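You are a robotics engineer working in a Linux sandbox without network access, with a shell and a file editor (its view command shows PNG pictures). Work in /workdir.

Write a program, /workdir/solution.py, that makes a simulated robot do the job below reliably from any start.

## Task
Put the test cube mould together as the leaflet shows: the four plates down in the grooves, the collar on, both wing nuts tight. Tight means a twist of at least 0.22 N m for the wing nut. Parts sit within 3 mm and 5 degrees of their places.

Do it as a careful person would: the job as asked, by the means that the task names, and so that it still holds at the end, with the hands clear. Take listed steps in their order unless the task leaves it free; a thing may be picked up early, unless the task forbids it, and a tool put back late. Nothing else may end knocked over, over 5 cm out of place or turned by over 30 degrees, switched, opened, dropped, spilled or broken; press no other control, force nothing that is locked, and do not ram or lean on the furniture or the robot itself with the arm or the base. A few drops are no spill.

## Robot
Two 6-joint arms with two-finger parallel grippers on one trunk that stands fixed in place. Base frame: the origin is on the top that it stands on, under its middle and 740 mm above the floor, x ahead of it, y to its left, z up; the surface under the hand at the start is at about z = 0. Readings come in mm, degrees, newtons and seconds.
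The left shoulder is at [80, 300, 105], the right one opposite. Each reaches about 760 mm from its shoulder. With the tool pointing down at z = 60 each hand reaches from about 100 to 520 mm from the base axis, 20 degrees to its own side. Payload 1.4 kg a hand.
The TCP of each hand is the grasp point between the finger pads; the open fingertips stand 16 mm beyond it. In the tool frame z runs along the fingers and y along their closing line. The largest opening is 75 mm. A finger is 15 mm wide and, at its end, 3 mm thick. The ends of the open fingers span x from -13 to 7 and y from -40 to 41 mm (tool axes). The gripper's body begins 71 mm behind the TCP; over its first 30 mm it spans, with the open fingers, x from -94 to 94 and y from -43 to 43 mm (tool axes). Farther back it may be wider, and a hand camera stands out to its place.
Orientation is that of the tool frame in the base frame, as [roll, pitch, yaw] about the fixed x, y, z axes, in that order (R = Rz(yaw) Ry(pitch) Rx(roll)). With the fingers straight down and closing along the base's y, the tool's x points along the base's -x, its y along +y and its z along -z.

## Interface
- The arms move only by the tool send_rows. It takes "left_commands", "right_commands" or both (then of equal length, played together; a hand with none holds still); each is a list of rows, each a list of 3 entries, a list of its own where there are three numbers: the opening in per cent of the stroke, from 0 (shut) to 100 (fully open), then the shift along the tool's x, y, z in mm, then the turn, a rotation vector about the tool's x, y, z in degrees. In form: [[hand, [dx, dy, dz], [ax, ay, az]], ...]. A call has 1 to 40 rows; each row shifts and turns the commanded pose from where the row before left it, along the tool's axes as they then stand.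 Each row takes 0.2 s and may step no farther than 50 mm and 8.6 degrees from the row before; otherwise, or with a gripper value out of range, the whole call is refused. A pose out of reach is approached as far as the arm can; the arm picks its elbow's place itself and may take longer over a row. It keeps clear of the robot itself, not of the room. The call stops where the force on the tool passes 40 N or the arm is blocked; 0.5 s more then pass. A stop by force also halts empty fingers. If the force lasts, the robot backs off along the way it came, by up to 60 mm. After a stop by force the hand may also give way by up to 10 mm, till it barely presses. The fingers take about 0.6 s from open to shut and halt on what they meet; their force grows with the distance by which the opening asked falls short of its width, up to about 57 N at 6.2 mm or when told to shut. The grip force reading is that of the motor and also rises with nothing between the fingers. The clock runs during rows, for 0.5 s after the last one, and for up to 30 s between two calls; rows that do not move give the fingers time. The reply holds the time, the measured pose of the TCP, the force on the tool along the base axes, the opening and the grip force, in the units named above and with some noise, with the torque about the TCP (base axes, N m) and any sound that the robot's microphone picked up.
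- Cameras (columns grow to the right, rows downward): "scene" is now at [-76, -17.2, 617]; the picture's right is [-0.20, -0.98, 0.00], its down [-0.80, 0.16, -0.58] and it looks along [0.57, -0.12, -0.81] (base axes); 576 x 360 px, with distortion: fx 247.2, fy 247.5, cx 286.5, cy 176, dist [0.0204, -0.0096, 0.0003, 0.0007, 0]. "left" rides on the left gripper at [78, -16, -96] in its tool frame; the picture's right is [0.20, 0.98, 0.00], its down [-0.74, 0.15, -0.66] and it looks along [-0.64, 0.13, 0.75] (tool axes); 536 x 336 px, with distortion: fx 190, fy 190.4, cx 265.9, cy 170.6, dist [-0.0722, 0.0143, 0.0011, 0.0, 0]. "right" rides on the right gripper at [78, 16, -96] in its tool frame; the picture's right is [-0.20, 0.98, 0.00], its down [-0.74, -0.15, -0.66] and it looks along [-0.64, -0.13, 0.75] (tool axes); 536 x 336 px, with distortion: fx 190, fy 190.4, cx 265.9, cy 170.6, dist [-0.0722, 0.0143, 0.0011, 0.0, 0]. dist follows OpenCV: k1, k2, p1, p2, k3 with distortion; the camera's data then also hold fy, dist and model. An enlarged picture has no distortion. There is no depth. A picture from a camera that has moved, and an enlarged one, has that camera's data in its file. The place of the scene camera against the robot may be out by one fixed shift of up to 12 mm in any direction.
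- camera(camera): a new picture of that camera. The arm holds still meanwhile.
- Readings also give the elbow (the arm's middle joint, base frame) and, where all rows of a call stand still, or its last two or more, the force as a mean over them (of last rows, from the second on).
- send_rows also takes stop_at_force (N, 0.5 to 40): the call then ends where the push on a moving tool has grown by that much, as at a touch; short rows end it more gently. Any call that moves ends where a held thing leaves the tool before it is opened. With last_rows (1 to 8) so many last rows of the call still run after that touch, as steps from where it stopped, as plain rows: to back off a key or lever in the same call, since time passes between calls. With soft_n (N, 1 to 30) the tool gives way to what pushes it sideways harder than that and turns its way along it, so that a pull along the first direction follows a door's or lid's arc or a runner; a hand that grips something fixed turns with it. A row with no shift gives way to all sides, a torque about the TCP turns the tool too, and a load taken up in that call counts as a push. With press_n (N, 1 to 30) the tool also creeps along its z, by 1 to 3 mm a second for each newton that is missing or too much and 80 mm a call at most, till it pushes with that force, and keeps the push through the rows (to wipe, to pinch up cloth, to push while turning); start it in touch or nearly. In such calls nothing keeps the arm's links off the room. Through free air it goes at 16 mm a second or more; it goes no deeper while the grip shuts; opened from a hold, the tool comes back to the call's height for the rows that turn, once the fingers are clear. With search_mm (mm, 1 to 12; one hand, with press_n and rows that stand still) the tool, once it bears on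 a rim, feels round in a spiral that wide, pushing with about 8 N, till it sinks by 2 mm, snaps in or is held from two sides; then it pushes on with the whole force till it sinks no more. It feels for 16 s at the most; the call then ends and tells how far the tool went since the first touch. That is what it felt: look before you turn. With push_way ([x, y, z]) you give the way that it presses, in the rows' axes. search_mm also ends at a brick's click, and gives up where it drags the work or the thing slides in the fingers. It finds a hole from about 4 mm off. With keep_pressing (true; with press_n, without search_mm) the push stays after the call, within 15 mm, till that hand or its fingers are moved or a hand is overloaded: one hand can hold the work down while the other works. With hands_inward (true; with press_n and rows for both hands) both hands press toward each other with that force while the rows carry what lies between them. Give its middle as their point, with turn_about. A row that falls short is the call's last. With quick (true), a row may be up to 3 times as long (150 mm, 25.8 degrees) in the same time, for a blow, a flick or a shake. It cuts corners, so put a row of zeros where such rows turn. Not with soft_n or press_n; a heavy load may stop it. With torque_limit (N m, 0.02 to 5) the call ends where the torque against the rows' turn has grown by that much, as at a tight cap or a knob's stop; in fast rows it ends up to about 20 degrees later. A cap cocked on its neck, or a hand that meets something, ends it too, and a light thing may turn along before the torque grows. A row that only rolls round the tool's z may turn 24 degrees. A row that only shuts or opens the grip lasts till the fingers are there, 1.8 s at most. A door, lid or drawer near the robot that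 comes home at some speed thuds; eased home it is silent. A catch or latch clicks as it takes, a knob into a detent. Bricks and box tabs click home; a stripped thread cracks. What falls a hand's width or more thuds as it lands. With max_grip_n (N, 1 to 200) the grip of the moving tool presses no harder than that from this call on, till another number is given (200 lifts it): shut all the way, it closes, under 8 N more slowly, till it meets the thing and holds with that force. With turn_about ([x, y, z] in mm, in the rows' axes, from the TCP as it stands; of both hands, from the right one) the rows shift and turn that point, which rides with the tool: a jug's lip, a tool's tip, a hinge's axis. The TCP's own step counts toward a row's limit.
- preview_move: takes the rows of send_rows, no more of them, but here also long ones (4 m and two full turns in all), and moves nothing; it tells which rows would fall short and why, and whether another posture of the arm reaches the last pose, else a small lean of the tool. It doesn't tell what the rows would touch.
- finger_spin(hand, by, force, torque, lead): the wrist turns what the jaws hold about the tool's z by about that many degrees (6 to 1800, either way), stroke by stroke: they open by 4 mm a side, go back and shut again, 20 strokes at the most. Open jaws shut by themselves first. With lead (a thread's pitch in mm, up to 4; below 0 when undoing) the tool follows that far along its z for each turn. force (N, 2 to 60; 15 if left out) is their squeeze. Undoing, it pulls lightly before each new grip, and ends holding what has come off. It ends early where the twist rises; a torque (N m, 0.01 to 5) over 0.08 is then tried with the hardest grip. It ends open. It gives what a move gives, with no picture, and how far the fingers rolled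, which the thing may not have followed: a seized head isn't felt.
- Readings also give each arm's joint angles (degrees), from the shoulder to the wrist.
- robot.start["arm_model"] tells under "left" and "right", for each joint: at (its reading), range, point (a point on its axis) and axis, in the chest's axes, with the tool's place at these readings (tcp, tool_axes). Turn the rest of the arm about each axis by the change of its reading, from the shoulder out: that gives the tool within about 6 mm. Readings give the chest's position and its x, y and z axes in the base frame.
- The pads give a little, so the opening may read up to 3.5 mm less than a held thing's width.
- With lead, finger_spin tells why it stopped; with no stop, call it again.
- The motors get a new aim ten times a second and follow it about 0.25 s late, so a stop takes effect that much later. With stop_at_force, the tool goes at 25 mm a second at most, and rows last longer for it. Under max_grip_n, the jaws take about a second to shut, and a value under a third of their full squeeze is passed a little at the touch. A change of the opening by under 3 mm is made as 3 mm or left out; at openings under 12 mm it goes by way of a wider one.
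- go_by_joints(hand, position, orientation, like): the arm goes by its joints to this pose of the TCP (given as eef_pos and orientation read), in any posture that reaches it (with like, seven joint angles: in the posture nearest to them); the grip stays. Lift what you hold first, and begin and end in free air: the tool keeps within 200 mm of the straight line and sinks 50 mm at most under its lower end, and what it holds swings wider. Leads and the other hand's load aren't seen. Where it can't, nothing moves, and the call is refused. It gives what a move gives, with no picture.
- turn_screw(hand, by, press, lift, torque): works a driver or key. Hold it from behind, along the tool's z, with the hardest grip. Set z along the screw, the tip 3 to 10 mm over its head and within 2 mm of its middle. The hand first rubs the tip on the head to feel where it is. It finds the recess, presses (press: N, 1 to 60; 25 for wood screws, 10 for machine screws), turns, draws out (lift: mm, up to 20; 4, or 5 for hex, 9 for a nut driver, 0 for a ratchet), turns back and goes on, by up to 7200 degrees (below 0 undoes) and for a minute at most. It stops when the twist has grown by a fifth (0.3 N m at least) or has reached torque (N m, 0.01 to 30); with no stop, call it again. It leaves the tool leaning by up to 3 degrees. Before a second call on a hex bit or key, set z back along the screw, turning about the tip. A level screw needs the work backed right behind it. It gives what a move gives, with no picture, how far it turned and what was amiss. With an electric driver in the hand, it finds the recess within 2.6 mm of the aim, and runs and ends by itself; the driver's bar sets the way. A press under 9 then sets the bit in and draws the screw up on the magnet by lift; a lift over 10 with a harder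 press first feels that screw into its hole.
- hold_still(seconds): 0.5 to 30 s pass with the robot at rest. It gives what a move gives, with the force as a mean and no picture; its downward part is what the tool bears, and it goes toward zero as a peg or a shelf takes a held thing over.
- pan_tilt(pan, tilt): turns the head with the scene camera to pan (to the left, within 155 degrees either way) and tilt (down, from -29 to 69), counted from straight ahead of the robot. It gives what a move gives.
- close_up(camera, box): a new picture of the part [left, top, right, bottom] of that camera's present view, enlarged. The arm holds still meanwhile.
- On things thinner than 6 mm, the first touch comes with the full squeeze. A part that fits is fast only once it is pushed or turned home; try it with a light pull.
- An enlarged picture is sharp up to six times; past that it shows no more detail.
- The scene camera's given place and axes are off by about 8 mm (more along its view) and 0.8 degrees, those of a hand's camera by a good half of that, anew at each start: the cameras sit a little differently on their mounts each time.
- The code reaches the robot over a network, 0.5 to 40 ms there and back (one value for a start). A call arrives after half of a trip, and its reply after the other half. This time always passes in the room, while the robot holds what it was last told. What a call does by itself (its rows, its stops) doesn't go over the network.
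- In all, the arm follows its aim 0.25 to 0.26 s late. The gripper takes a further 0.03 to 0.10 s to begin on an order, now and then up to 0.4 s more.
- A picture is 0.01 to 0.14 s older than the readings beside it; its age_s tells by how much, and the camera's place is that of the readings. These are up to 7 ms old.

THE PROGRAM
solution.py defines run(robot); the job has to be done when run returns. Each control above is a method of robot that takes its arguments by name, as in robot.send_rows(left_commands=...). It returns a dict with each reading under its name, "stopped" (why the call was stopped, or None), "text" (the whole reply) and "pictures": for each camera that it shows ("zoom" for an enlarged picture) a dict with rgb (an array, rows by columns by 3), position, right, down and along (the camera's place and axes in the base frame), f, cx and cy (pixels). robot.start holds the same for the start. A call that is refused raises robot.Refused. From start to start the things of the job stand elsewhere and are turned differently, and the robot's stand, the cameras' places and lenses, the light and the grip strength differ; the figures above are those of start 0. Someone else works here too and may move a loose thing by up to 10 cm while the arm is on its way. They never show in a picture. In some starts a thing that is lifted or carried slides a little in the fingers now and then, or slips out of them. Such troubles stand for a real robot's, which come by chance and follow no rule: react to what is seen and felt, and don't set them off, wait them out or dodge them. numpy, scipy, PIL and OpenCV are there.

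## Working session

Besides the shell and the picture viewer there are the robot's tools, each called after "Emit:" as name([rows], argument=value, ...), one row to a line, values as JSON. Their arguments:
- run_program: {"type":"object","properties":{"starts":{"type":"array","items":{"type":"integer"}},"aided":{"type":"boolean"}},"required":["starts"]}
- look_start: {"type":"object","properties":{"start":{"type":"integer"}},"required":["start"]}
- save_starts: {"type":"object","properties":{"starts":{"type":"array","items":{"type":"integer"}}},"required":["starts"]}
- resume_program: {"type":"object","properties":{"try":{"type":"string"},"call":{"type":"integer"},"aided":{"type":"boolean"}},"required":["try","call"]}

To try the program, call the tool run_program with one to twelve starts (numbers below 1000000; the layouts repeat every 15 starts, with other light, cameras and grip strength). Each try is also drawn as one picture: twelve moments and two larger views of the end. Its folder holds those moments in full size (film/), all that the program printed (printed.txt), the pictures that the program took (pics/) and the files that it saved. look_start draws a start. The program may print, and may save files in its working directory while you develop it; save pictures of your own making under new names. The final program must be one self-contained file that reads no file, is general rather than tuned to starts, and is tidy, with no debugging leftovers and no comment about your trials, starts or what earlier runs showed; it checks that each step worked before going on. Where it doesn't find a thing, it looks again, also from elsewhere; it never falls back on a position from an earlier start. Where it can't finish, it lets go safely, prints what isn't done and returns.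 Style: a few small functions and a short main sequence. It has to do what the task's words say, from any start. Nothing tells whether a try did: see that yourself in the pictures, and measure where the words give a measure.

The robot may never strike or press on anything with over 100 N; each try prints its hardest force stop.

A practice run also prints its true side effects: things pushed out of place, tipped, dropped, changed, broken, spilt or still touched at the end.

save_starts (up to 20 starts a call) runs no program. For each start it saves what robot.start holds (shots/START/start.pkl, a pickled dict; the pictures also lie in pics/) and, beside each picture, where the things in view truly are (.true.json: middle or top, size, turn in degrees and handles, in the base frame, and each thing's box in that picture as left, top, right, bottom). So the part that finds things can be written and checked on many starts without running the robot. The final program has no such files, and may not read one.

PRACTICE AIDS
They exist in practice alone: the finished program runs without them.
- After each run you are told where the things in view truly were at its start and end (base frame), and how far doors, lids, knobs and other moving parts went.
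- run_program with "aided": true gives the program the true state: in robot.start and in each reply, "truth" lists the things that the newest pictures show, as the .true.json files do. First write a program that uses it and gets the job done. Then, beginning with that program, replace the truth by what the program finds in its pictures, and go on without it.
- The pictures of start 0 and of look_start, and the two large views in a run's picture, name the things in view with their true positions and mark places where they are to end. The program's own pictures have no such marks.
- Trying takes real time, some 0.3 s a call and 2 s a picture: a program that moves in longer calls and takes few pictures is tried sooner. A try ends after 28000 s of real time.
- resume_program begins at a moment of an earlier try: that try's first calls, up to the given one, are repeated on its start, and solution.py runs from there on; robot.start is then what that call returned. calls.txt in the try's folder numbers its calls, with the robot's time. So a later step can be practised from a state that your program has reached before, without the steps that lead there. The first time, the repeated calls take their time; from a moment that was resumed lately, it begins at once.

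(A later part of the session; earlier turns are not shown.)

```bash
cd /workdir && cat src/p8_handling.py | head -300
```

```text
# ---------------------------------------------------------------- taking, setting down, handing over, shoving

HOVER = 14  # the room that a hand or a part keeps before it goes down


def posture_costs(arm, tools, opening, obstacles, lift):
    """How awkward it is to have the tool at each of these poses, and lift higher; infinite where it cannot be."""
    low, high = arm.solve(tools), arm.solve(drawn_back(tools, lift))
    slack = np.minimum(arm.slack(low), arm.slack(high))
    costs, good = np.full(len(tools), np.inf), (slack > .5) & (np.abs(tools[:, 2, 1]) < .88)
    if good.any():
        parked = [post(264, 62, links(OTHER[arm.hand], PARKED)[1])]
        found = clearances(arm, np.r_[low[good], high[good]], hand_balls(arm.hand, opening), obstacles, parked, 20)
        floor, things, own = np.reshape(found, (3, 2, -1)).min(1)
        gaps = np.minimum(things, (own + 6) / 2.8)  # the robot's own idea of its body is known only roughly
        costs[good] = np.where((gaps > 0) & (floor > -3), np.maximum(7 - slack[good], 0)**2 / 8 + np.maximum(9 - gaps, 0)**2 / 14, np.inf)
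    return costs


def hold_costs(bench, thing, where, lift=None):
    """The cost of holding the thing at each of these poses, for each arm and grasp."""
    obstacles, lift = bench.obstacles(thing), thing.kind.depth + HOVER if lift is None else lift
    return np.array([g.cost / 2 + posture_costs(arm, where @ g.T, g.opening, obstacles, lift) for arm, g in product(bench.arms, thing.kind.grasps)])


def spots(bench, thing, turns, count):
    """Poses on the bench, clear of all else and well within its top: the thing is tilted as in one of the turns, and faces anywhere."""
    places = bench.chance.uniform(bench.ground.min_bound, bench.ground.max_bound, (20 * count, 2))
    places = level(places[bench.ground.find_simplex(places) >= 0], 0)
    found = poses(places, facing_anywhere(bench.chance, len(places)) * Rotation.from_matrix(bench.chance.choice(turns, len(places))[:, :3, :3]))
    found[:, 2, 3] = np.maximum(-thing.shape.lowest(found), 0)
    points = np.float32(apply(found, thing.shape.sample(60)))
    for obstacle in bench.obstacles(thing) + [post(105, 150, shift(x, y)) for x, y in ((60, -300), (0, 0), (60, 300))]:
        free = distance(points, obstacle).min(1) > 25
        found, points = found[free], points[free]
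    return found[:count]


def settled(thing, T):
    """The pose in which a thing comes to rest on the bench when it is let go at T."""
    T = levelled(T, T[:3, 3])
    if thing.kind is NUT:  # on its side it is apt to tip onto its wings
        T = T @ turn(x=23 * T[2, 1])
    T[2, 3] = max(T[2, 3] - thing.shape.lowest(T), 0)
    return T


def reach(bench, arm, T):
    q = arm.solve(T)
    if arm.slack(q) < -.5:
        raise Trouble(f'the {arm.hand} arm cannot reach that far')
    bench.travel(arm, q)


def take_bearings(bench, arm, thing):
    """Measures a thing anew; where the mould hides much of it, the mould instead."""
    mould, eye = bench.mould, arm.eye()[:3, 3]
    edges = apply(thing.T, thing.shape.points[thing.shape.visible(apply(inv(thing.T), eye))])
    bench.check(arm, thing if thing is mould or unhidden(edges, eye, [(mould.shape, mould.T)]).mean() > .65 else mould)


def approach(bench, arm, thing, hover, ahead, higher):
    """Brings the tool over a thing; hover gives the tool's pose from the thing's.

    On the way it looks from higher up and farther ahead, where the camera sees the near end of a long part.
    """
    T = hover(thing.level)
    views = [raised(arm, pose(share * ahead * unit(T[:3, 0] * (1, 1, 0))) @ T, higher) for share in (1, .6, 0)]
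    gaps = bench.gaps(arm)
    for q in [q for q in views if q is not None and gaps(q[None])[0] > 12][:1]:
        bench.travel(arm, q)
        take_bearings(bench, arm, thing)
    reach(bench, arm, hover(thing.level))
    take_bearings(bench, arm, thing)


def back_off(arm, opening, by):
    arm.grip(opening)
    arm.withdraw(drawn_back(arm.tool(), by))


def touch_down(arm, T, firmness=7):
    """Lowers the tool by small steps from a little over a pose, till it bears on something with so many N. Gives its last aim."""
    unloaded = arm.force[2]
    for aim in (shift(z=height) @ T for height in np.arange(2.5, -9, -1.5)):
        free, lag = arm.line(aim), -arm.miss(aim)[2]
        if not free or lag > 5 or lag > .7 and arm.force[2] - unloaded > firmness:
            break
    return aim


def roll_level(arm):
    """With the open fingers on the bench around a nut that has rolled: presses its raised wing down till both are level."""
    low, opening = arm.tool(), arm.opening
    for width, height in ((opening, 20), (29, 9.8), (opening, 4)):
        arm.grip(width)
        arm.settle(shift(z=height) @ low, .8, 3)
    touch_down(arm, low)


def take_hold(arm, grasp, T, depth, floor=-99, rolled=False):
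    """Goes down and shuts the fingers on a part at T, on its floor if that is near. Tells whether they have it as they should."""
    goal = T @ grasp.T
    spare = hand_shape(grasp.opening).lowest(goal) - floor
    short = shift(z=max(6 - spare, 0)) @ goal
    arm.settle(drawn_back(goal, depth + 4), 1.2, 3)
    unloaded = arm.force[2]
    caught = arm.line(short, stop_at_force=22) and norm(arm.miss(short)[:3]) < 7
    if caught:
        if arm.force[2] - unloaded < 7:
            arm.settle(short, 1, 2)
            if spare < 6:
                touch_down(arm, shift(z=-spare) @ goal)
        if rolled:
            roll_level(arm)
        arm.grip(0)
        caught = not arm.stopped and -5 < arm.width - grasp.width < 1.5
    if not caught:
        back_off(arm, grasp.opening, depth + HOVER)
    return caught


def take(bench, arm, thing, grasp):
    kind = thing.kind
    thing.tries[arm, grasp] += 1
    arm.grip(grasp.opening)
    approach(bench, arm, thing, lambda T: drawn_back(T @ grasp.T, kind.depth + HOVER), max(kind.length / 2 - 60, 0), 50)
    if not take_hold(arm, grasp, thing.level, kind.depth, thing.shape.lowest(thing.T), kind is NUT and .15 < abs(thing.T[2, 0]) < .5):
        bench.lose(thing)
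        raise Trouble(f'the {kind.name} was not caught')
    bench.drop(thing)
    off = difference(inv(arm.tool()) @ thing.level, inv(grasp.T), TOUCH)
    arm.held, arm.grasp, arm.hold = thing, grasp, nudge(inv(grasp.T), off * (1, 0, 1, 0, 1, 0), TOUCH)


def pick(bench, arm, thing, grasp):
    bench.park(bench.other(arm))
    take(bench, arm, thing, grasp)
    arm.withdraw(drawn_back(arm.tool(), thing.kind.depth + HOVER))
    look_at_held(bench, arm, roll=norm(rotvec(inv(thing.T) @ thing.level)) * (thing.kind is NUT))


def look_at_held(bench, arm, margin=12, roll=0):
    """Measures how the part sits in the fingers, where it may have stayed, slid down or been knocked. Gives the view."""
    kind, loose = arm.held.kind, 1 + arm.held.kind.wobble
    view = bench.view(arm, apply(arm.tool() @ arm.hold, kind.shape.points), margin)
    tool = arm.tool()
    still = spread_of((.5, .3, .5, .3 * loose, .6 * loose, .4 * loose), tool) + spread_of((0, 0, 0, 0, 0, roll), tool @ arm.hold)
    slid = still + spread_of((.8, 0, .8, 0, 2 * loose, 0), tool) + spread_along((drawn_back(tool, 5) - tool)[:3, 3])
    knocked = still + spread_of((4, .4, 4, .4 * loose, 5 * loose, .6 * loose), tool)
    fits = [best_fit(view, kind.shape, bench.cover(arm, arm.held), [tool @ arm.hold], spread) for spread in (still, slid, knocked)]
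    fit = fits[np.argmax([fit.score - doubt(fit.surprise) - odds * loose for fit, odds in zip(fits, (0, .035, .1))])]
    if fit.score < .3:
        raise Trouble(f'the {kind.name} does not show in the fingers')
    arm.hold = inv(tool) @ fit.T
    return view


def release(bench, arm, T, against=None):
    """Lets go of the part, which should then rest at T, lifts the hand off it and looks at it."""
    thing, arm.held = arm.held, None
    thing.T = T
    bench.add(thing, thing.resting(1.5, 1 + thing.kind.wobble), against)
    back_off(arm, arm.grasp.opening, thing.kind.depth + HOVER)
    if T[2, 2] > .9:
        bench.check(arm, thing)
    else:
        bench.lose(thing)


def carrying(arm, T):
    """The tool's poses that bring the held part to one pose or many, or a little over them if the fingers would meet the bench."""
    tools = T @ inv(arm.hold)
    tools[..., 2, 3] += np.clip(-hand_shape(arm.grasp.opening).lowest(tools), 0, 8)
    return tools


def set_down(bench, arm, T):
    reach(bench, arm, shift(z=arm.held.kind.depth + HOVER) @ carrying(arm, T))
    look_at_held(bench, arm)
    arm.settle(shift(z=6) @ carrying(arm, T), 1, 3)
    touch_down(arm, carrying(arm, T), 5)
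    arm.line(shift(z=1) @ arm.tool())
    release(bench, arm, settled(arm.held, T))


def put_away(bench, arm):
    """Sets the held part down at the nearest handy spot, in any way in which it will rest."""
    thing = arm.held
    rests = spots(bench, thing, np.r_[thing.kind.rests, [levelled(thing.T, thing.middle)]], 1500)
    costs = posture_costs(arm, carrying(arm, rests), arm.grasp.opening, bench.obstacles(), thing.kind.depth + HOVER)
    if np.isinf(costs).all():
        raise Trouble(f'no place found to set the {thing.kind.name} down')
    set_down(bench, arm, rests[(costs + norm(rests[:, :2, 3] - arm.tool()[:2, 3], axis=1) / 100).argmin()])


def hand_over(bench, giver, T, grasp):
    """Holds the part out at T, for the other hand to take with this grasp."""
    thing, taker = giver.held, bench.other(giver)
    bench.park(taker)
    reach(bench, giver, T @ inv(giver.hold))
    look_at_held(bench, giver)
    thing.T = giver.tool() @ giver.hold
    bench.add(thing, spread_of((2, 2, 2, 1, 1, 1)))
    try:
        take(bench, taker, thing, grasp)
    finally:
        bench.drop(thing)
        giver.hold = inv(giver.tool()) @ thing.T
    giver.held = None
    giver.grip(giver.grasp.opening)
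    giver.withdraw(giver.tool() @ shift(z=-50))
    look_at_held(bench, taker)


def shoves(bench, thing, count=24000):
    """Ways to slide a part with shut fingers: poses of the tool just behind one of its walls, and shifts in which it meets nothing."""
    chance, fingers = bench.chance, hand_balls('left', 0)
    ways, tilts = facing_anywhere(chance, count).apply((1, 0, 0)), Rotation.from_euler('y', chance.uniform(180, 225, (count, 1)), degrees=True)
    tips = thing.middle + ways * chance.uniform(-1, 1, (count, 1)) * min(thing.kind.length / 2 + 15, 90)
    tools = poses(tips, facing_anywhere(chance, count) * tilts * facing_anywhere(chance, count)) @ pose(-TOUCH)
    tools[:, 2, 3] += thing.shape.lowest(thing.T) + 3 - hand_shape(0).lowest(tools)
    clear, meeting = (np.min([(distance(np.float32(apply(tools, fingers[:, :3]) + ahead * ways[:, None]), solid) - fingers[:, 3]).min(1)
                              for solid in boxes_of(thing.shape, thing.T)], 0) for ahead in (0, 10))
    tools, ways = (a[(clear > 4) & (meeting < 0)] for a in (tools, ways))
    moves, points = ways * chance.uniform(40, 160, (len(ways), 1)), apply(thing.T, thing.shape.sample(40))
    swept = np.float32(points + np.linspace(0, 1, 12)[:, None, None, None] * moves[:, None])
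    free = bench.ground.find_simplex(thing.middle[:2] + moves[:, :2]) >= 0
    for obstacle in bench.obstacles(thing) + FEET + MAST + list(PEDESTALS.values()):
        gap = distance(points, obstacle).min()
        if gap < 170:
            free[free] = distance(swept[:, free], obstacle).min((0, 2)) > min(gap - 1, 8)
    return tools[free], moves[free]


def best_shove(bench, thing, onward):
    """The arm, the tool's pose and the shift that best bring a part to where it can be taken; onward is the cost from each hold on."""
    (tools, moves), obstacles = shoves(bench, thing), bench.obstacles(thing)
    costs = np.array([sum(posture_costs(arm, shifts(share * moves) @ tools, 0, obstacles, 35) for share in (0, .5, 1)) for arm in bench.arms])
    good = np.argsort(costs.min(0))[:200]
    afterwards = (hold_costs(bench, thing, shifts(.7 * moves[good]) @ thing.level) + onward[:, None]).min(0)
    costs = costs[:, good] / 2 + np.minimum(afterwards + norm(moves[good], axis=1) / 60, 2 * SHOVE)
    if np.isinf(costs).all():
        bench.lose(thing)
        raise Trouble(f'no way found to move the {thing.kind.name}')
    hand, k = np.unravel_index(costs.argmin(), costs.shape)
    return bench.arms[hand], tools[good[k]], moves[good[k]]


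def shove(bench, thing, onward):
    """Slides a part that cannot be taken where it lies, with the fingertips just over the bench."""
    arm, start, move = best_shove(bench, thing, onward)
    behind = inv(thing.level) @ start
    bench.park(bench.other(arm))
    arm.grip(0)
    approach(bench, arm, thing, lambda T: shift(z=35) @ T @ behind, 0, 50)
    start = thing.level @ behind
    arm.settle(shift(z=25) @ start, 1, 3)
    thing.T = pose(.7 * move) @ thing.T
    bench.lose(thing)
    if arm.line(shift(z=4) @ start, stop_at_force=22):
        touch_down(arm, shift(z=-3) @ start)
        arm.line(shift(z=3) @ arm.tool())
        arm.line(pose(move) @ arm.tool(), 3, stop_at_force=25)
    arm.withdraw(shift(z=40) @ arm.tool())


def recover(bench):
    """After a move that went wrong: opens a hand that has lost its part, and lifts the empty hands clear."""
    for arm in bench.arms:
        with suppress(*bench.mishaps):
            if arm.slipped:
                thing, arm.slipped = arm.slipped, None
                thing.T = arm.tool() @ arm.hold
                bench.lose(thing)
                arm.grip(arm.grasp.opening)
            higher = raised(arm, arm.tool(), 70)
            if higher is not None and not arm.held and arm.tool()[2, 3] < 160:
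                bench.travel(arm, higher)


# ---------------------------------------------------------------- putting a part in its place

SWAY = 1.8  # how far a part is swayed to find its way in


class Fitting:
    """How the parts of one kind go onto the mould.

    Each seat takes a part in so many ways round, and the part first meets the mould entry mm above its seat.
    """

    def __init__(self, kind, seats, ways, entry):
        self.kind, self.seats, self.entry = kind, seats, entry
        self.ways = [turn(z=360 * k / ways) for k in range(ways)]

    def astray(self, x, y, end, z=0):
        """The pose against its seat of a part that is shifted, and turned so far that its ends move by end."""
        return shift(x, y, z) @ turn(z=np.degrees(2 * end / self.kind.length))
```

```bash
cd /workdir && sed -n 301,540p src/p8_handling.py; cat src/p9_task.py
```

```text
def held_against(arm, seat):
    return inv(seat) @ arm.tool() @ arm.hold


def sight(bench, arm, place):
    """Measures the held part and the mould in one picture. Gives the pose in which the place shows there."""
    mould, view = bench.mould, look_at_held(bench, arm, 30)
    spread = bench.estimate.expect(arm, mould)[1] + spread_of((1, 1, 1, .2, .2, .3))
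    fit = best_fit(view, mould.shape, bench.cover(arm, mould), [mould.T], spread)
    if fit.score < .3:
        bench.check(arm, mould)
        return mould.T @ place
    return fit.T @ place


def correct_depth(arm, seat, height):
    """A picture hardly tells how far off a small part is. Corrects that by the height at which it bears on the mould."""
    now = held_against(arm, seat)
    ray, leeway = unit(now[:3, 3] - (inv(seat) @ arm.eye())[:3, 3]), 100 / arm.held.kind.length
    along = (height - now[2, 3]) * ray[2] * leeway**2 / ((ray[2] * leeway)**2 + .6**2)
    if abs(along) < 3 * leeway:
        arm.hold = inv(arm.tool()) @ seat @ pose(along * ray) @ now


def corner_first(arm, fitting, seat):
    """Feeds a plate into its grooves: one corner goes down between the sides and outward into a groove, then the other end follows."""
    # row, pitch, how far out and how deep that corner is, sway along the sides, sway about the upright
    keys = np.array([(0, 11, 21, -4, 0, 0), (1, 11, 21, 5.5, 0, 0), (6, 11, 25, 5.5, 2.5, 0), (35, 11, 29.5, 5.5, 2.5, 0), (41, 7, 30, 4.5, 0, 3),
                     (56, 0, 29.5, 4, 0, 4), (74, 0, 27, 4.5, 0, 3), (79, 0, 27, 7.5, 0, 0)])
    rows = np.arange(80)
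    steps = np.transpose([np.interp(rows, keys[:, 0], key) for key in keys.T[1:]] + [np.sin(rows * np.pi / 4.5)])
    ways = [[shift(end * out, sway * wave, fitting.entry - deep) @ turn(z=yaw * wave) @ turn(y=end * pitch) @ shift(x=-27 * end)
             for pitch, out, deep, sway, yaw, wave in steps] for end in (-1, 1)]
    postures = max(arm.solve(seat @ ways @ inv(arm.hold)), key=lambda q: arm.slack(q).min())
    for q in postures[:2]:
        arm.settle(arm.tool(q), 1, 2)
    arm.follow(postures[2:])


def work_down(arm, fitting, seat, until):
    """Sways the held part and lowers it, a few mm at a time, till it is that low or sinks no more. Tells whether it is that low."""
    now, before = held_against(arm, seat)[2, 3], np.inf
    while until < now < before - 1:
        ways = [fitting.astray(SWAY * np.sin(6 * a) * np.cos(1.2 * a), SWAY * np.sin(6 * a) * np.sin(1.2 * a), SWAY / 2 * np.sin(4 * a), now - .6 * a)
                for a in np.linspace(0, 2 * np.pi, 37)[1:]]
        arm.follow(arm.solve(seat @ ways @ inv(arm.hold)))
        before, now = now, held_against(arm, seat)[2, 3]
    return now <= until


def push_home(arm, fitting, seat):
    """Takes a part that has found its way in all the way down. Tells whether it got there."""
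    now = held_against(arm, seat)
    seat = seat @ shift(*now[:2, 3]) @ turn(z=rotvec(now)[2])
    arm.line(seat @ shift(z=-2) @ inv(arm.hold), 3, stop_at_force=25)
    work_down(arm, fitting, seat, 2)
    return held_against(arm, seat)[2, 3] < 4


def insert(bench, arm, fitting, place):
    """Lowers the held part into its place on the mould, aiming a little elsewhere after each miss, and lets go."""
    mould, up, entered = bench.mould, shift(z=fitting.entry + 7), 0
    arm.held.tries[arm, arm.grasp] += 1
    bench.park(bench.other(arm))
    approach(bench, arm, mould, lambda T: T @ place @ shift(z=fitting.entry + HOVER) @ inv(arm.hold), 70, 25)
    look_at_held(bench, arm)
    for misses in range(9):
        arm.settle(mould.T @ place @ up @ inv(arm.hold), 1.2, 3)
        seat = sight(bench, arm, place) @ fitting.astray(*bench.chance.normal(size=3) * min(misses / 5, 1.2) * (1, 1, .5))
        if fitting.kind is PLATE:
            corner_first(arm, fitting, seat)
        else:
            arm.settle(seat @ shift(z=fitting.entry + 3.5) @ inv(arm.hold), .8, 2)
        inside = work_down(arm, fitting, seat, fitting.entry - 6) and fitting.entry > 0
        entered += inside
        home = inside and (push_home(arm, fitting, seat) or entered > 1)
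        if not home:
            seen = sight(bench, arm, place)
            correct_depth(arm, seen, fitting.entry)
            home = norm(held_against(arm, seen)[:3, 3] * (1, 1, .6)) < 1.5
        if home:
            arm.held.sure = fitting.kind is not PLATE or entered < 2
            return release(bench, arm, mould.T @ place, mould)
        arm.withdraw(shift(z=fitting.entry + 8 - held_against(arm, seat)[2, 3]) @ arm.tool())
        if misses % 3 == 2:
            bench.check(arm, mould)
    raise Trouble(f'the {fitting.kind.name} does not go in')


# ---------------------------------------------------------------- planning the moves

RELAY, HANDOVER, SHOVE = 8, 12, 55  # what these moves cost


@lru_cache(None)
def meetings(kind):
    """For each hold of arm and grasp on a part, the holds of the other arm that leave it room."""
    left, right = ([(apply(g.T, b[:, :3]), b[:, 3]) for g in kind.grasps for b in [hand_balls(hand, g.opening)]] for hand in MIRROR)
    apart = np.array([[(cdist(a, b) - ra[:, None] - rb).min() > 6 for b, rb in right] for a, ra in left])
    return np.block([[apart & False, apart], [apart.T, apart & False]])


def relay_poses(bench, thing):
    """Poses in which the part could be let go on the bench, and poses in which it could be held out to the other hand."""
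    tilts = np.c_[bench.chance.normal(0, 25, 99), bench.chance.uniform(-65, 65, 99)]
    airs = spots(bench, thing, poses(0, Rotation.from_euler('yx', tilts, degrees=True)), 3000)
    airs[:, 2, 3] += bench.chance.uniform(50, 130, len(airs))
    between = norm(np.abs(airs[:, :2, 3]) - (60, -300), axis=1) < 560
    return spots(bench, thing, thing.kind.rests, 350 + 50 * len(thing.kind.rests)), airs[between][:400 * (thing.kind in (SIDE, PLATE))]


def plan(bench, thing, fitting, places, relays):
    """The next move on a part's best way to one of the places: the cost of that way, the move, and its arguments.

    With relays, the way may lead over the bench or through the other hand.
    """
    holds, goals = list(product(bench.arms, thing.kind.grasps)), bench.mould.level @ places
    rests, airs = relay_poses(bench, thing) if relays else (goals[:0], goals[:0])
    targets, a, b = np.r_[goals, rests, airs], len(goals), len(goals) + len(rests)
    lifts = HOVER + np.where(np.arange(len(targets)) < a, fitting.entry, thing.kind.depth)
    put = hold_costs(bench, thing, targets, lifts)
    again = hold_costs(bench, thing, np.reshape([settled(thing, T) for T in rests], rests.shape)) + RELAY + 8 * (1 - rests[:, 2, 2])
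    weariness, after = np.array([thing.weariness(*hold) for hold in holds]), np.full(put.shape, np.inf)
    after[:, :a] = (weariness + [grasp.seating for _, grasp in holds])[:, None]
    for _ in range(1 + 3 * relays):
        onward = (put + after).min(1)
        taking = put[:, b:] + onward[:, None] + HANDOVER
        after[:, a:b] = (again + onward[:, None]).min(0)
        if len(airs):
            after[:, b:] = [taking[others].min(0, initial=np.inf) for others in meetings(thing.kind)]
    for arm in bench.arms:
        if arm.held is thing:
            k = np.argmin([np.abs(grasp.T - inv(arm.hold))[:3].sum(0) @ (20, 20, 20, 1) + 999 * (other is not arm) for other, grasp in holds])
            costs = posture_costs(arm, carrying(arm, targets), arm.grasp.opening, bench.obstacles(), lifts) + after[k]
            j = costs.argmin()
            if costs[j] == np.inf:
                return np.inf, put_away, arm
            if j < b:
                return (costs[j], insert, arm, fitting, places[j]) if j < a else (costs[j], set_down, arm, targets[j])
            return costs[j], hand_over, arm, targets[j], holds[np.where(meetings(thing.kind)[k], taking[:, j - b], np.inf).argmin()][1]
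    costs = hold_costs(bench, thing, thing.level[None])[:, 0] + weariness + onward
    arm, grasp = holds[costs.argmin()]
    return (costs.min(), pick, arm, thing, grasp) if costs.min() < SHOVE else (SHOVE, shove, thing, onward)


# ---------------------------------------------------------------- turning a nut

PITCH = 1.25
NUT_START = STUD_TOP - 1.5  # where a nut rests on the end of its stud
TIGHT = .45  # N m
NUT_LIFT = 24
TURNING_LEANS = (0, -13, 13, -26, -39, -50)
TURNING_GRASPS = grasps(HUB, TURNING_LEANS, 16, 18) + grasps(WING_TIPS, TURNING_LEANS, NUT_SPAN, 18, 1.5)


def screwed(T, angles):
    return np.array([T @ shift(z=-PITCH * angle / 360) @ turn(z=-angle) for angle in angles])


def free_turn(arm, T, grasp, obstacles):
    """How far the arm can screw a nut down from T with this grasp."""
    angles = np.arange(0, 226, 7.5)
    tools = screwed(T, angles) @ grasp.T
    good = posture_costs(arm, tools, grasp.opening, obstacles, NUT_LIFT) < 8
    good &= arm.slack(arm.solve(tools)) > 3.5
    return angles[np.logical_and.accumulate(good)].max(initial=0)


def screw(arm, T, angle, step, limit):
    """Screws the gripped nut down from T. Tells how far it turned, and whether the twist ended that."""
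    start = arm.tool()
    angles = np.linspace(0, angle, int(angle / step) + 2)[1:]
    free = arm.follow(arm.solve(screwed(T, angles) @ inv(T) @ start), torque_limit=limit)
    return (-rotvec(inv(T) @ arm.tool() @ inv(start) @ T)[2] + 45) % 360 - 45, not free


def on_stud(mould, nut, z):
    """The pose of a nut against the mould: turned as it was seen, but straight on its stud, at height z."""
    seen = inv(mould.T) @ nut.T
    return shift(np.sign(seen[0, 3]) * STUD_X, 0, z) @ turn(z=np.degrees(np.arctan2(seen[1, 0], seen[0, 0])))


def look_at_nut(bench, arm, nut):
    """Checks that a nut is on its stud, and about as far down as its turns tell."""
    mould = bench.mould
    bench.check(arm, mould)
    nut.T = mould.T @ nut.place
    bench.estimate.reset(nut, spread_of((.4, .4, 1.5, 1, 1, 15)), mould)
    bench.check(arm, nut)
    off = (inv(mould.T @ nut.place) @ nut.T)[:3, 3]
    if norm(off[:2]) > 4:
        nut.place = None
        raise Trouble('the nut is off its stud')
    nut.place = on_stud(mould, nut, min(nut.place[2, 3] + off[2] * (abs(off[2]) > 2.5), NUT_START))


def stroke(bench, nut, most, step):
    """Takes hold of a nut on its stud and turns it as far as one grip goes. Tells how far, and whether the twist ended that."""
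    obstacles, T = bench.obstacles(nut), bench.mould.T @ nut.place
    options = [(min(free_turn(arm, T, grasp, obstacles), most), arm, grasp) for arm in bench.arms for grasp in TURNING_GRASPS]
    merits = [angle * (1 - .15 * grasp.cost) * (1 - norm(arm.tool()[:2, 3] - T[:2, 3]) / 2000) / (1 + nut.weariness(arm, grasp) / 3)
              for angle, arm, grasp in options]
    angle, arm, grasp = options[np.argmax(merits)]
    if not angle:
        raise Trouble('the nut is out of reach')
    nut.tries[arm, grasp] += 1
    bench.park(bench.other(arm))
    arm.grip(grasp.opening)
    reach(bench, arm, shift(z=NUT_LIFT) @ T @ grasp.T)
    look_at_nut(bench, arm, nut)
    T = bench.mould.T @ nut.place
    angle = min(free_turn(arm, T, grasp, obstacles), most)
    if not angle:
        return 0, False
    if not take_hold(arm, grasp, T, NUT_LIFT - 6):
        raise Trouble('the nut was not caught')
    try:
        turned, stuck = screw(arm, T, angle, step, TIGHT)
        nut.place = screwed(nut.place, [turned])[0]
        if arm.width < grasp.width - 6:
            raise Trouble('the fingers slid off the nut')
    finally:
        back_off(arm, grasp.opening, NUT_LIFT)
    nut.tries[arm, grasp] -= 1
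    return turned, stuck


# ---------------------------------------------------------------- the job

FITTINGS = (Fitting(SIDE, [shift(0, -PIN_Y, FLOOR), shift(0, PIN_Y, FLOOR) @ HALF_TURN], 1, PIN_TOP - FLOOR),
            Fitting(PLATE, [shift(x, 0, FLOOR) @ turn(z=90) for x in GROOVES], 2, WALL_TOP - FLOOR),
            Fitting(COLLAR, [shift(z=WALL_TOP)], 2, STUD_TOP - COLLAR_TOP + 7),
            Fitting(NUT, [shift(x, 0, NUT_START) for x in (-STUD_X, STUD_X)], 24, 0))


def next_move(bench, fitting, seats):
    """Pairs the loose parts with the seats, and plans for the part that has been begun on, or else for the handiest."""
    held = [arm.held for arm in bench.arms if arm.held]
    loose = held + [thing for thing in bench.all(fitting.kind) if thing.place is None]
    places = [[seat @ way for way in fitting.ways] for seat in seats]
    direct = [[plan(bench, thing, fitting, ways, False) for ways in places] for thing in loose]
    costs = np.minimum([[way[0] for way in row] for row in direct], 2 * RELAY)
    i, j = min(zip(*linear_sum_assignment(costs)), key=lambda pair: (pair[0] >= len(held), not loose[pair[0]].tries, costs[pair]))
    return direct[i][j] if costs[i, j] < RELAY + 2 else plan(bench, loose[i], fitting, places[j], True)


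def sits_in(bench, thing, fitting, seat):
    """Whether a part was last seen in this seat; for a nut, whether it is on that stud."""
    seen = inv(bench.mould.T @ seat) @ thing.T
    if fitting.kind is NUT:
        return norm(seen[:2, 3]) < 4 and abs(seen[2, 3] + 3) < 8 and seen[2, 2] > .95
    return norm(seen[:3, 3]) < 2.5 and min(norm(rotvec(seen @ way)) for way in fitting.ways) < 3


def run_down(bench, nut):
    """Turns a nut on toward the collar, but not onto it: one nut alone would lever it up. Tells whether it is there."""
    if nut.place is None:
        nut.place, nut.tries = on_stud(bench.mould, nut, NUT_START), Counter()
    left = (nut.place[2, 3] - COLLAR_TOP - .2) / PITCH * 360
    turned, stuck = stroke(bench, nut, left, 7.5) if left > 30 else (0, False)
    if stuck and left > 1000:
        raise Trouble('the nut jams')
    return stuck or turned > left - 30


def fill(bench, fitting, seats):
    """Makes the next move with the parts of one kind, and strikes off the seat of a part that is home. Tells whether all are."""
    for thing in bench.all(fitting.kind):
        if thing.place is not None:
            thing.T = bench.mould.T @ thing.place
        for k in [k for k, seat in enumerate(seats) if sits_in(bench, thing, fitting, seat)]:
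            if fitting.kind is not NUT:
                bench.build_in(thing, seats.pop(k))
            elif run_down(bench, thing):
                del seats[k]
            return not seats
    _, move, *arguments = next_move(bench, fitting, seats)
    move(bench, *arguments)
    return False


def tighten(bench):
    """Gives one of the nuts a part of a turn, taking them in turns. Tells whether both have twice refused to go further."""
    nuts = bench.all(NUT)
    for nut in nuts:
        if nut.place is None:
            nut.place = on_stud(bench.mould, nut, COLLAR_TOP)
    nut = min(nuts, key=lambda nut: (nut.stalls, -nut.place[2, 3]))
    nut.stalls = nut.stalls + 1 if stroke(bench, nut, 60, 2)[1] else 0
    return all(nut.stalls > 1 for nut in nuts)


def persist(bench, step, *arguments):
    """Repeats a step till it tells that its work is done, and takes the work up again after what goes wrong."""
    failures = 0
    for _ in range(200):
        try:
            for thing in sorted(bench.lost, key=lambda thing: thing is not bench.mould):
                hunt(bench, thing)
            if step(bench, *arguments):
                return
        except bench.mishaps as trouble:
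            print('Once more:', trouble)
            recover(bench)
            failures += 1
            if failures > 15:
                break
    raise Trouble('too much has gone wrong')


def clear_hands(bench):
    """Sets down what is still held, and takes both arms up and away."""
    for arm in bench.arms * 3:
        try:
            if arm.held:
                put_away(bench, arm)
            bench.park(arm)
        except bench.mishaps as trouble:
            print(f'The {arm.hand} hand is not clear yet:', trouble)
            recover(bench)


def run(robot):
    bench = Bench(robot)
    empty = {fitting: list(fitting.seats) for fitting in FITTINGS}
    try:
        bench.survey()
        for fitting, seats in empty.items():
            persist(bench, fill, fitting, seats)
        persist(bench, tighten)
        print('The mould is together and both nuts are tight.')
    except bench.mishaps as trouble:
        undone = [f'{len(seats)} x {fitting.kind.name}' for fitting, seats in empty.items() if seats]
        print(f'Giving up: {trouble}. Not done:', ', '.join(undone + ['tightening the nuts']))
    clear_hands(bench)
```

```bash
cd /workdir && cat src/p5_arm.py src/p6_space.py
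```

```text
# ---------------------------------------------------------------- one arm

def camera_pose(picture):
    return pose(picture['position'], Rotation.from_matrix(np.c_[picture['right'], picture['down'], picture['along']]).as_matrix())


class Arm:
    """An arm with its gripper and camera. Postures and poses are the true ones, unless they are called read."""
    # The calibration: offsets of the six joints, sag of shoulder and elbow, tilt of the camera,
    # height of the stand, and further offsets of the joints that hold only near the present posture.
    LOCAL = np.array([.1, .1, .14, .17, .17, .17])
    UNCERTAINTY = np.r_[[2.5] * 6, .5, .5, .5, .5, .5, 2, LOCAL]
    FRICTION = np.array([.05, .2, .05, .3, .4, .5])  # how far each motor trails its aim
    PLAY = np.array([.16, .07, .03, .07, .12, .07])  # how far each link trails its motor

    def __init__(self, robot, hand):
        self.robot, self.hand, self.calibration, self.angles = robot, hand, np.zeros(18), np.zeros(6)
        self.take(robot.start)
        self.lens = robot.start['pictures'][hand]
        self.mount, self.mount_error = inv(self.read_pose) @ camera_pose(self.lens), np.zeros(3)
        self.aim, self.in_step, self.opening = self.read_pose, False, 75
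        self.bias, self.friction, self.way = np.zeros(6), self.FRICTION.copy(), np.zeros(6)
        self.held = self.grasp = self.hold = None  # the thing in the fingers, how it was taken, and its pose in the tool frame
        self.slipped = None  # the thing that has just left them

    def take(self, reply):
        position, orientation, self.joints, self.width, self.force = (
            reply[f'{self.hand}_{name}'] for name in ('eef_pos', 'orientation', 'joint angles', 'grip_width', 'ft_force'))
        self.read(pose(position, Rotation.from_euler('xyz', orientation, degrees=True).as_matrix()))
        self.stopped = reply.get('stopped')

    def read(self, T):
        """Takes in a read pose of the tool. The links follow the motors only once their play is taken up."""
        self.read_pose, self.motors = T, inverse(self.hand, T)
        self.angles = self.angles.clip(self.motors - self.PLAY, self.motors + self.PLAY)

    def adjust(self, step):
        self.calibration += step

    def offsets(self, q, change=0):
        c = self.calibration + change
        upper, fore = np.sin(np.radians([q[..., 1], q[..., 1] + q[..., 2] - 14]))
        return c[:6] + c[12:] + np.multiply.outer(c[6] * (upper + .7 * fore), np.eye(6)[1]) + np.multiply.outer(c[7] * fore, np.eye(6)[2])

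    def posture(self, change=0):
        return self.angles + self.offsets(self.angles, change)

    def frames(self, q=None, change=0):
        return links(self.hand, self.posture(change) if q is None else q, (self.calibration + change)[11])

    def tool(self, q=None, change=0):
        return self.frames(q, change)[-1]

    def eye(self, change=0, q=None):
        tilt = pose(TOUCH) @ turn(*(self.calibration + change)[8:11]) @ pose(-TOUCH)
        return self.tool(q, change) @ tilt @ pose(self.mount_error) @ self.mount

    def solve(self, T):
        return inverse(self.hand, shift(z=-self.calibration[11]) @ T)

    def slack(self, q):
        """How far the postures are from the nearest joint limit or the stretched elbow; negative beyond."""
        read = q - self.offsets(q)
        return np.nan_to_num(np.minimum(np.minimum(read - LOW, HIGH - read).min(-1), (read[..., 2] - 28) / 3), nan=-99)

    def shapes(self):
        frames = self.frames()
        return [(hand_shape(round(self.width)), frames[6]), (UPPER_ARM, frames[1]), (FOREARM, frames[2])]

    def send(self, aims, rest=2, **options):
        """Sends read poses as rows, then some rows of rest. Tells whether they all ran."""
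        rows, last = [], self.aim
        for aim in list(aims) + list(aims[-1:] or [last]) * rest:
            move = difference(aim, last, last[:3, 3])
            shares = np.linspace(0, 1, int(max(norm(move[:3]) / 48, norm(move[3:]) / 8.4)) + 2)[1:]
            for via in [nudge(last, share * move, last[:3, 3]) for share in shares]:
                step, last = inv(last) @ via, via
                rows.append((via, [self.opening / .75, step[:3, 3].tolist(), rotvec(step).tolist()]))
        for k in range(0, len(rows), 40):
            vias, commands = zip(*rows[k:k + 40])
            reply = self.robot.send_rows(**{self.hand + '_commands': list(commands)}, **options)
            self.take(reply)
            fell_short = 'out of reach' in reply['text']
            self.aim = self.read_pose if self.stopped or fell_short else vias[-1]
            self.in_step &= not fell_short
            if self.held and (self.width < self.grasp.width / 2 or 'left the tool' in str(self.stopped)):
                self.slipped, self.held = self.held, None
                raise Trouble(f'the {self.slipped.kind.name} slipped out of the fingers')
            if fell_short and len(aims):
                raise Trouble(f'the {self.hand} arm fell short of its aim')
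            if self.stopped:
                return False
        return True

    def get_in_step(self):
        """Makes the commanded pose, which the rows count from, a known one."""
        T = self.read_pose
        position, orientation = T[:3, 3].tolist(), Rotation.from_matrix(T[:3, :3]).as_euler('xyz', degrees=True).tolist()
        with suppress(self.robot.Refused):  # as it is close to the robot's body; it is tried again before the next swing
            self.take(self.robot.go_by_joints(hand=self.hand, position=position, orientation=orientation, like=self.joints))
            self.aim, self.bias, self.in_step = T, np.zeros(6), True

    def follow(self, postures, **options):
        """Goes through the postures, leading each joint by its friction and play."""
        last, aims = self.posture(), []
        for q in postures:
            moves = np.abs(q - last) > .03 + .25 * self.FRICTION
            way = np.where(moves, np.sign(q - last), self.way)
            self.angles = np.where(way == self.way, self.angles, last - self.offsets(last))
            self.way, last = way, np.where(moves, q, last)
            aim = q - self.offsets(q) + self.bias + way * (self.friction + self.PLAY)
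            aims.append(forward(self.hand, np.clip(aim, LOW + .2, HIGH - .2)))
        return self.send(aims, **options)

    def learn_lead(self, start, goal):
        """Takes what a move through free air fell short into the lead of the joints."""
        miss, aim = np.clip(goal - self.posture(), -2, 2), inverse(self.hand, self.aim)
        miss[np.where(miss > 0, HIGH - aim, aim - LOW) < .3] = 0
        self.bias += miss * np.where(np.abs(miss) > .5, .8, .5)
        self.in_step &= np.abs(self.bias).max() < 3
        if np.abs(goal - start).max() < 5:
            self.friction = np.clip(self.friction + .2 * miss.clip(-.4, .4) * self.way, 0, 1)

    def swing(self, corners):
        """Goes by straight joint moves from posture to posture."""
        if not self.in_step:
            self.get_in_step()
        start, postures = self.posture(), []
        for a, b in zip([start] + corners, corners):
            T = forward(self.hand, np.linspace(a, b, 11))
            count = max(norm(np.diff(T[:, :3, 3], axis=0), axis=1).sum() / 30, np.abs(b - a).sum() / 6)
            postures += list(np.linspace(a, b, int(count) + 2)[1:]) + [b]
        if not self.follow(postures):
            raise Trouble(f'the {self.hand} arm was stopped on its way')
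        self.learn_lead(start, corners[-1])
        self.angles = (self.angles + self.motors) / 2  # the links run on a little

    def line(self, T, step=6, **options):
        """Moves the tool straight to a pose, by so many mm or degrees a row. Tells whether it got there unstopped."""
        start = self.tool()
        touch = apply(start, TOUCH)
        move = difference(T, start, touch)
        shares = np.linspace(0, 1, int(max(norm(move[:3]), norm(move[3:])) / step) + 2)[1:]
        postures = self.solve(np.array([nudge(start, share * move, touch) for share in shares]))
        if self.slack(postures[-1]) < -1 or np.isnan(postures).any():
            raise Trouble(f'the {self.hand} arm cannot reach that far')
        return self.follow(postures, **options)

    def withdraw(self, T):
        """Moves the tool toward a pose, as nearly as the joints allow."""
        start = self.tool()
        postures = self.solve(np.array([pose(share * (T - start)[:3, 3]) @ start for share in np.linspace(0, 1, 7)]))
        self.follow(postures[~np.isnan(postures).any(1)])

    def miss(self, T):
        return difference(T, self.tool(), apply(T, TOUCH))

    def settle(self, T, within=.6, tries=5):
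        """Brings the tool exactly to a pose in free air."""
        for _ in range(tries):
            start, miss = self.posture(), self.miss(T)
            if norm(miss[:3]) < within and norm(miss[3:]) < within / 2:
                break
            if not self.line(T, stop_at_force=25) if norm(miss[:3]) > 8 else not self.line(T):
                raise Trouble(f'the {self.hand} hand met something')
            self.learn_lead(start, self.solve(T))

    def grip(self, opening):
        self.opening = opening
        self.send([], 3)

    def picture(self, points=None, margin=0):
        """A picture of the points with a margin in mm around them, or of all that the camera sees."""
        size = np.array(self.lens['rgb'].shape[1::-1])
        box = np.r_[0, 0, size]
        if points is not None:
            X = apply(inv(self.eye()), points)
            rays = X[:, :2] / np.maximum(X[:, 2:], 1)
            squared = np.minimum((rays**2).sum(1, keepdims=True), 3)
            k1, k2 = self.lens['dist'][:2]
            pixels = rays * (1 + k1 * squared + k2 * squared**2) * self.lens['f'] + (self.lens['cx'], self.lens['cy'])
            pixels, per_mm = pixels.clip(0, size), self.lens['f'] / max(X[:, 2].mean(), 50)
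            half = (np.ptp(pixels, axis=0) / 2 + margin * per_mm) / size
            half = np.clip(max(*half, per_mm / 6), 1 / 12, .5) * size
            centre = np.clip((pixels.min(0) + pixels.max(0)) / 2, half, size - half)
            box = np.r_[centre - half, centre + half]
        return self.robot.close_up(camera=self.hand, box=[int(round(b)) for b in box])['pictures']['zoom']

    def view(self, own, points=None, margin=0):
        picture = self.picture(points, margin)
        self.read(camera_pose(picture) @ inv(self.mount))
        return View(picture, self.eye(), own)

    def find_fingers(self):
        """Measures where the camera sits against the open fingers."""
        jaws = Shape([s for k, s in enumerate(finger_solids(self.width)) if k % 3 < 2], spacing=1)
        view = View(self.picture(apply(self.tool(), jaws.corners[jaws.corners[:, 2] > -20]), 8), self.mount)
        fit = best_fit(view, jaws, [], [np.eye(4)], spread_of((6, 6, 6, .2, .2, .2)))
        if fit.score > .2:
            self.mount_error = -fit.drift[:3]
        return fit.score > .2


# ---------------------------------------------------------------- keeping clear

def box(low, high, T=np.eye(4), radius=0):
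    """An obstacle: the pose that leads into its frame, its half sizes, and the radius by which it is rounded."""
    low, high = np.array(low, float), np.array(high, float)
    return np.float32(inv(T @ pose((low + high) / 2))), np.float32((high - low) / 2), radius


def boxes_of(shape, T):
    return [box(s.min((0, 1)), s.max((0, 1)), T) for s in shape.solids]


def post(height, radius, T=np.eye(4)):
    return box((0, 0, 0), (0, 0, height), T, radius)


def arm_boxes(arm):
    frames = arm.frames()
    hand = boxes_of(hand_shape(round(arm.width)), frames[6]) + [box(b[:3], b[:3], frames[6], b[3]) for b in hand_balls(arm.hand, 0)[:5]]
    return hand + [post(264, 62, frames[1]), box((0, 0, 10), (245, 0, 60), frames[2], 45), box((0, 0, -74), (70, 0, 0), frames[3], 40)]


def leaflet_boxes(T):
    """Its sloping front, its inside, and the wall behind it."""
    return [box((-210, 0, 0), (210, 30, 305), T @ shift(y=-96) @ turn(x=-29.5), 8), box((-210, 0, 0), (210, 96, 170), T, 8),
            box((-2000, 100, -100), (2000, 900, 1500), T)]


PEDESTALS = {hand: post(105, 56, shift(60, 300 * side)) for hand, side in MIRROR.items()}
FEET = [box((20, y - 105, 0), (100, y + 105, 6)) for y in (-300, 300)]
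MAST = [post(25, 55), post(640, 32, turn(y=-10)), box((-130, -20, 590), (-60, 20, 640), radius=50)]
OTHER = dict(zip(MIRROR, reversed(MIRROR)))


def balls(points, radius):
    return np.c_[points, np.full(len(points), radius)]


ARM_BALLS = {1: balls(grid([0], [0], [90, 150, 210, 264]), 50), 2: balls(grid([40, 95, 150, 200, 245], [0], [50]), 45),
             3: balls([(0, 0, -40), (40, 0, -74), (74, 0, -74)], 37)}


@lru_cache(None)
def hand_balls(hand, opening):
    """Balls (x, y, z, radius) in the tool frame that stand for the gripper and its camera."""
    parts = [balls([(85, -16 * MIRROR[hand], -105)], 31), balls([(45, 0, -130), (0, 0, -135)], 24),
             balls(grid([-44], [0], [-130, -170]), 38), balls(grid([-66, -22], [-22, 22], [-98]), 28)]
    for z, back, out, radius in ((14.5, -5, 1.5, 1.6), (7, -12, 2.4, 2.2), (-2, -20, 3.3, 2.9), (-12, -29, 4.3, 3.6),
                                 (-23, -39, 7, 5.5), (-36, -54, 10, 7.5), (-58, -94, 14, 11)):
        parts.append(balls(grid(np.linspace(back + radius, 7 - radius, 3 + (z < 0)), np.array([-1, 1]) * (opening / 2 + out), [z]), radius))
    return np.concatenate(parts)


def held_balls(shape, hold):
    cells = np.unique(np.round(shape.points / 10), axis=0, return_index=True)[1]
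    return balls(apply(hold, shape.points[cells]), 2)


def distances(points, obstacles):
    """How far each point is from each obstacle, with the obstacles along the last axis."""
    into, half, radius = (np.float32(column) for column in zip(*obstacles))
    x, y, z = (np.abs(points @ into[:, k, :3].T + into[:, k, 3]) - half[:, k] for k in range(3))
    outside = np.sqrt(np.maximum(x, 0)**2 + np.maximum(y, 0)**2 + np.maximum(z, 0)**2)
    return outside + np.minimum(np.maximum(np.maximum(x, y), z), 0) - radius


def distance(points, *obstacles):
    return distances(points, obstacles).min(-1)


def clearances(arm, q, tool_balls, obstacles, body=(), enough=30):
    """For each posture: how far the fingers keep from the bench, the arm from that and the obstacles, and the arm from the robot's body."""
    frames, count = arm.frames(q), len(tool_balls)
    groups = [(frames[6], tool_balls)] + [(frames[j], b) for j, b in ARM_BALLS.items()]
    points, radii = np.float32(np.concatenate([apply(T, b[:, :3]) for T, b in groups], 1)), np.concatenate([b[:, 3] for _, b in groups])
    hand, centres = points[:, :count], points[:, :count].mean(1, keepdims=True)
    sizes = (norm(hand - centres, axis=2) + radii[:count]).max(1, keepdims=True)

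    def from_all(boxes, hand_only=()):
        gaps, boxes = (distance(points[:, count:], *boxes) - radii[count:]).min(1, initial=enough), boxes + list(hand_only)
        near = distances(centres[:, 0], boxes) < sizes + enough
        for k in np.flatnonzero(near.any(0)):
            gaps[near[:, k]] = np.minimum(gaps[near[:, k]], (distance(hand[near[:, k]], boxes[k]) - radii[:count]).min(1))
        return gaps

    upper_arm = (distance(apply(inv(frames[1]), hand), post(264, 48)) - radii[:count]).min(1)
    wrist = (inv(frames[0]) @ frames[4])[:, 0, 3] - 30  # over the shoulder's own axis, a pose would not tell the posture
    own = np.min([from_all(MAST + [PEDESTALS[OTHER[arm.hand]], *body], [PEDESTALS[arm.hand]]), upper_arm, wrist], 0)
    heights = points[..., 2] - radii
    return heights[:, radii < 12].min(1), np.minimum(from_all(obstacles + FEET), heights[:, radii >= 12].min(1)), own


def raised(arm, T, height):
    """The posture with the tool higher up than T, leaning outward no more than it has to; None if there is none."""
    T = shift(z=height) @ T
    outward = np.arctan2(T[1, 3] - 300 * MIRROR[arm.hand], T[0, 3] - 60)
    leans = [np.r_[0, 0, 0, np.sin(outward) * a, -np.cos(outward) * a, 0] for a in range(0, 70, 3)]
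    postures = arm.solve(np.array([nudge(T, lean, T[:3, 3]) for lean in leans]))
    good = np.flatnonzero(arm.slack(postures) > 1.5)
    return postures[good[0]] if len(good) else None


def route(arm, goal, gaps, chance):
    """Postures that lead the arm to the goal by straight joint moves; gaps gives the clearance of postures.

    The way keeps as wide a margin as it can, but for its ends, from which it draws away, and for going straight up or down there.
    """
    ends = np.array([arm.posture(), goal])
    lifts = [(q, end) for end in (0, 1) for height in (0, 15, 35, 60, 100, 150, 220)
             for q in [raised(arm, arm.tool(ends[end]), height) if height else ends[end]] if q is not None]
    around, columns = (np.array(column) for column in zip(*lifts))
    tips, at_ends = arm.tool(ends)[:, :3, 3], gaps(ends)
    last = list(columns).index(1)

    def free(q, rate):
        away = norm(arm.tool(q)[:, None, :3, 3] - tips, axis=2)
        return gaps(q) >= np.minimum((at_ends - 2.5 + rate * away).min(1), margin)

    for count, rate, margin in ((0, .3, 28), (150, .3, 28), (150, .1, 28), (300, .1, 20), (500, .03, 14), (800, .03, 9)):
        a, b = around[chance.integers(len(around), size=(2, count))]
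        extra = a + (b - a) * chance.random((count, 1)) + chance.normal(size=(count, 6)) * chance.uniform(3, 40, (count, 1))
        extra = extra[arm.slack(extra) > 1]
        nodes = np.concatenate([around, extra[free(extra, rate)] if len(extra) else extra])
        lengths = norm((nodes[:, None] - nodes) * (7, 7, 6, 4, 3, 2), axis=2) + 40
        checked = set()
        for _ in range(400):
            total, before = dijkstra(lengths, indices=last, return_predecessors=True)
            if total[0] > 1e8:
                break
            path = [0]
            while path[-1] != last:
                path.append(before[path[-1]])
            for i, j in zip(path, path[1:]):
                upright = max(i, j) < len(around) and columns[i] == columns[j]
                if (i, j) not in checked and not free(np.linspace(nodes[i], nodes[j], int(lengths[i, j] / 8)), 0 if upright else rate).all():
                    lengths[i, j] = lengths[j, i] = 1e9
                    break
                checked.add((i, j))
            else:
                return list(nodes[path[1:]])
    raise Trouble(f'the {arm.hand} arm finds no free way')
```

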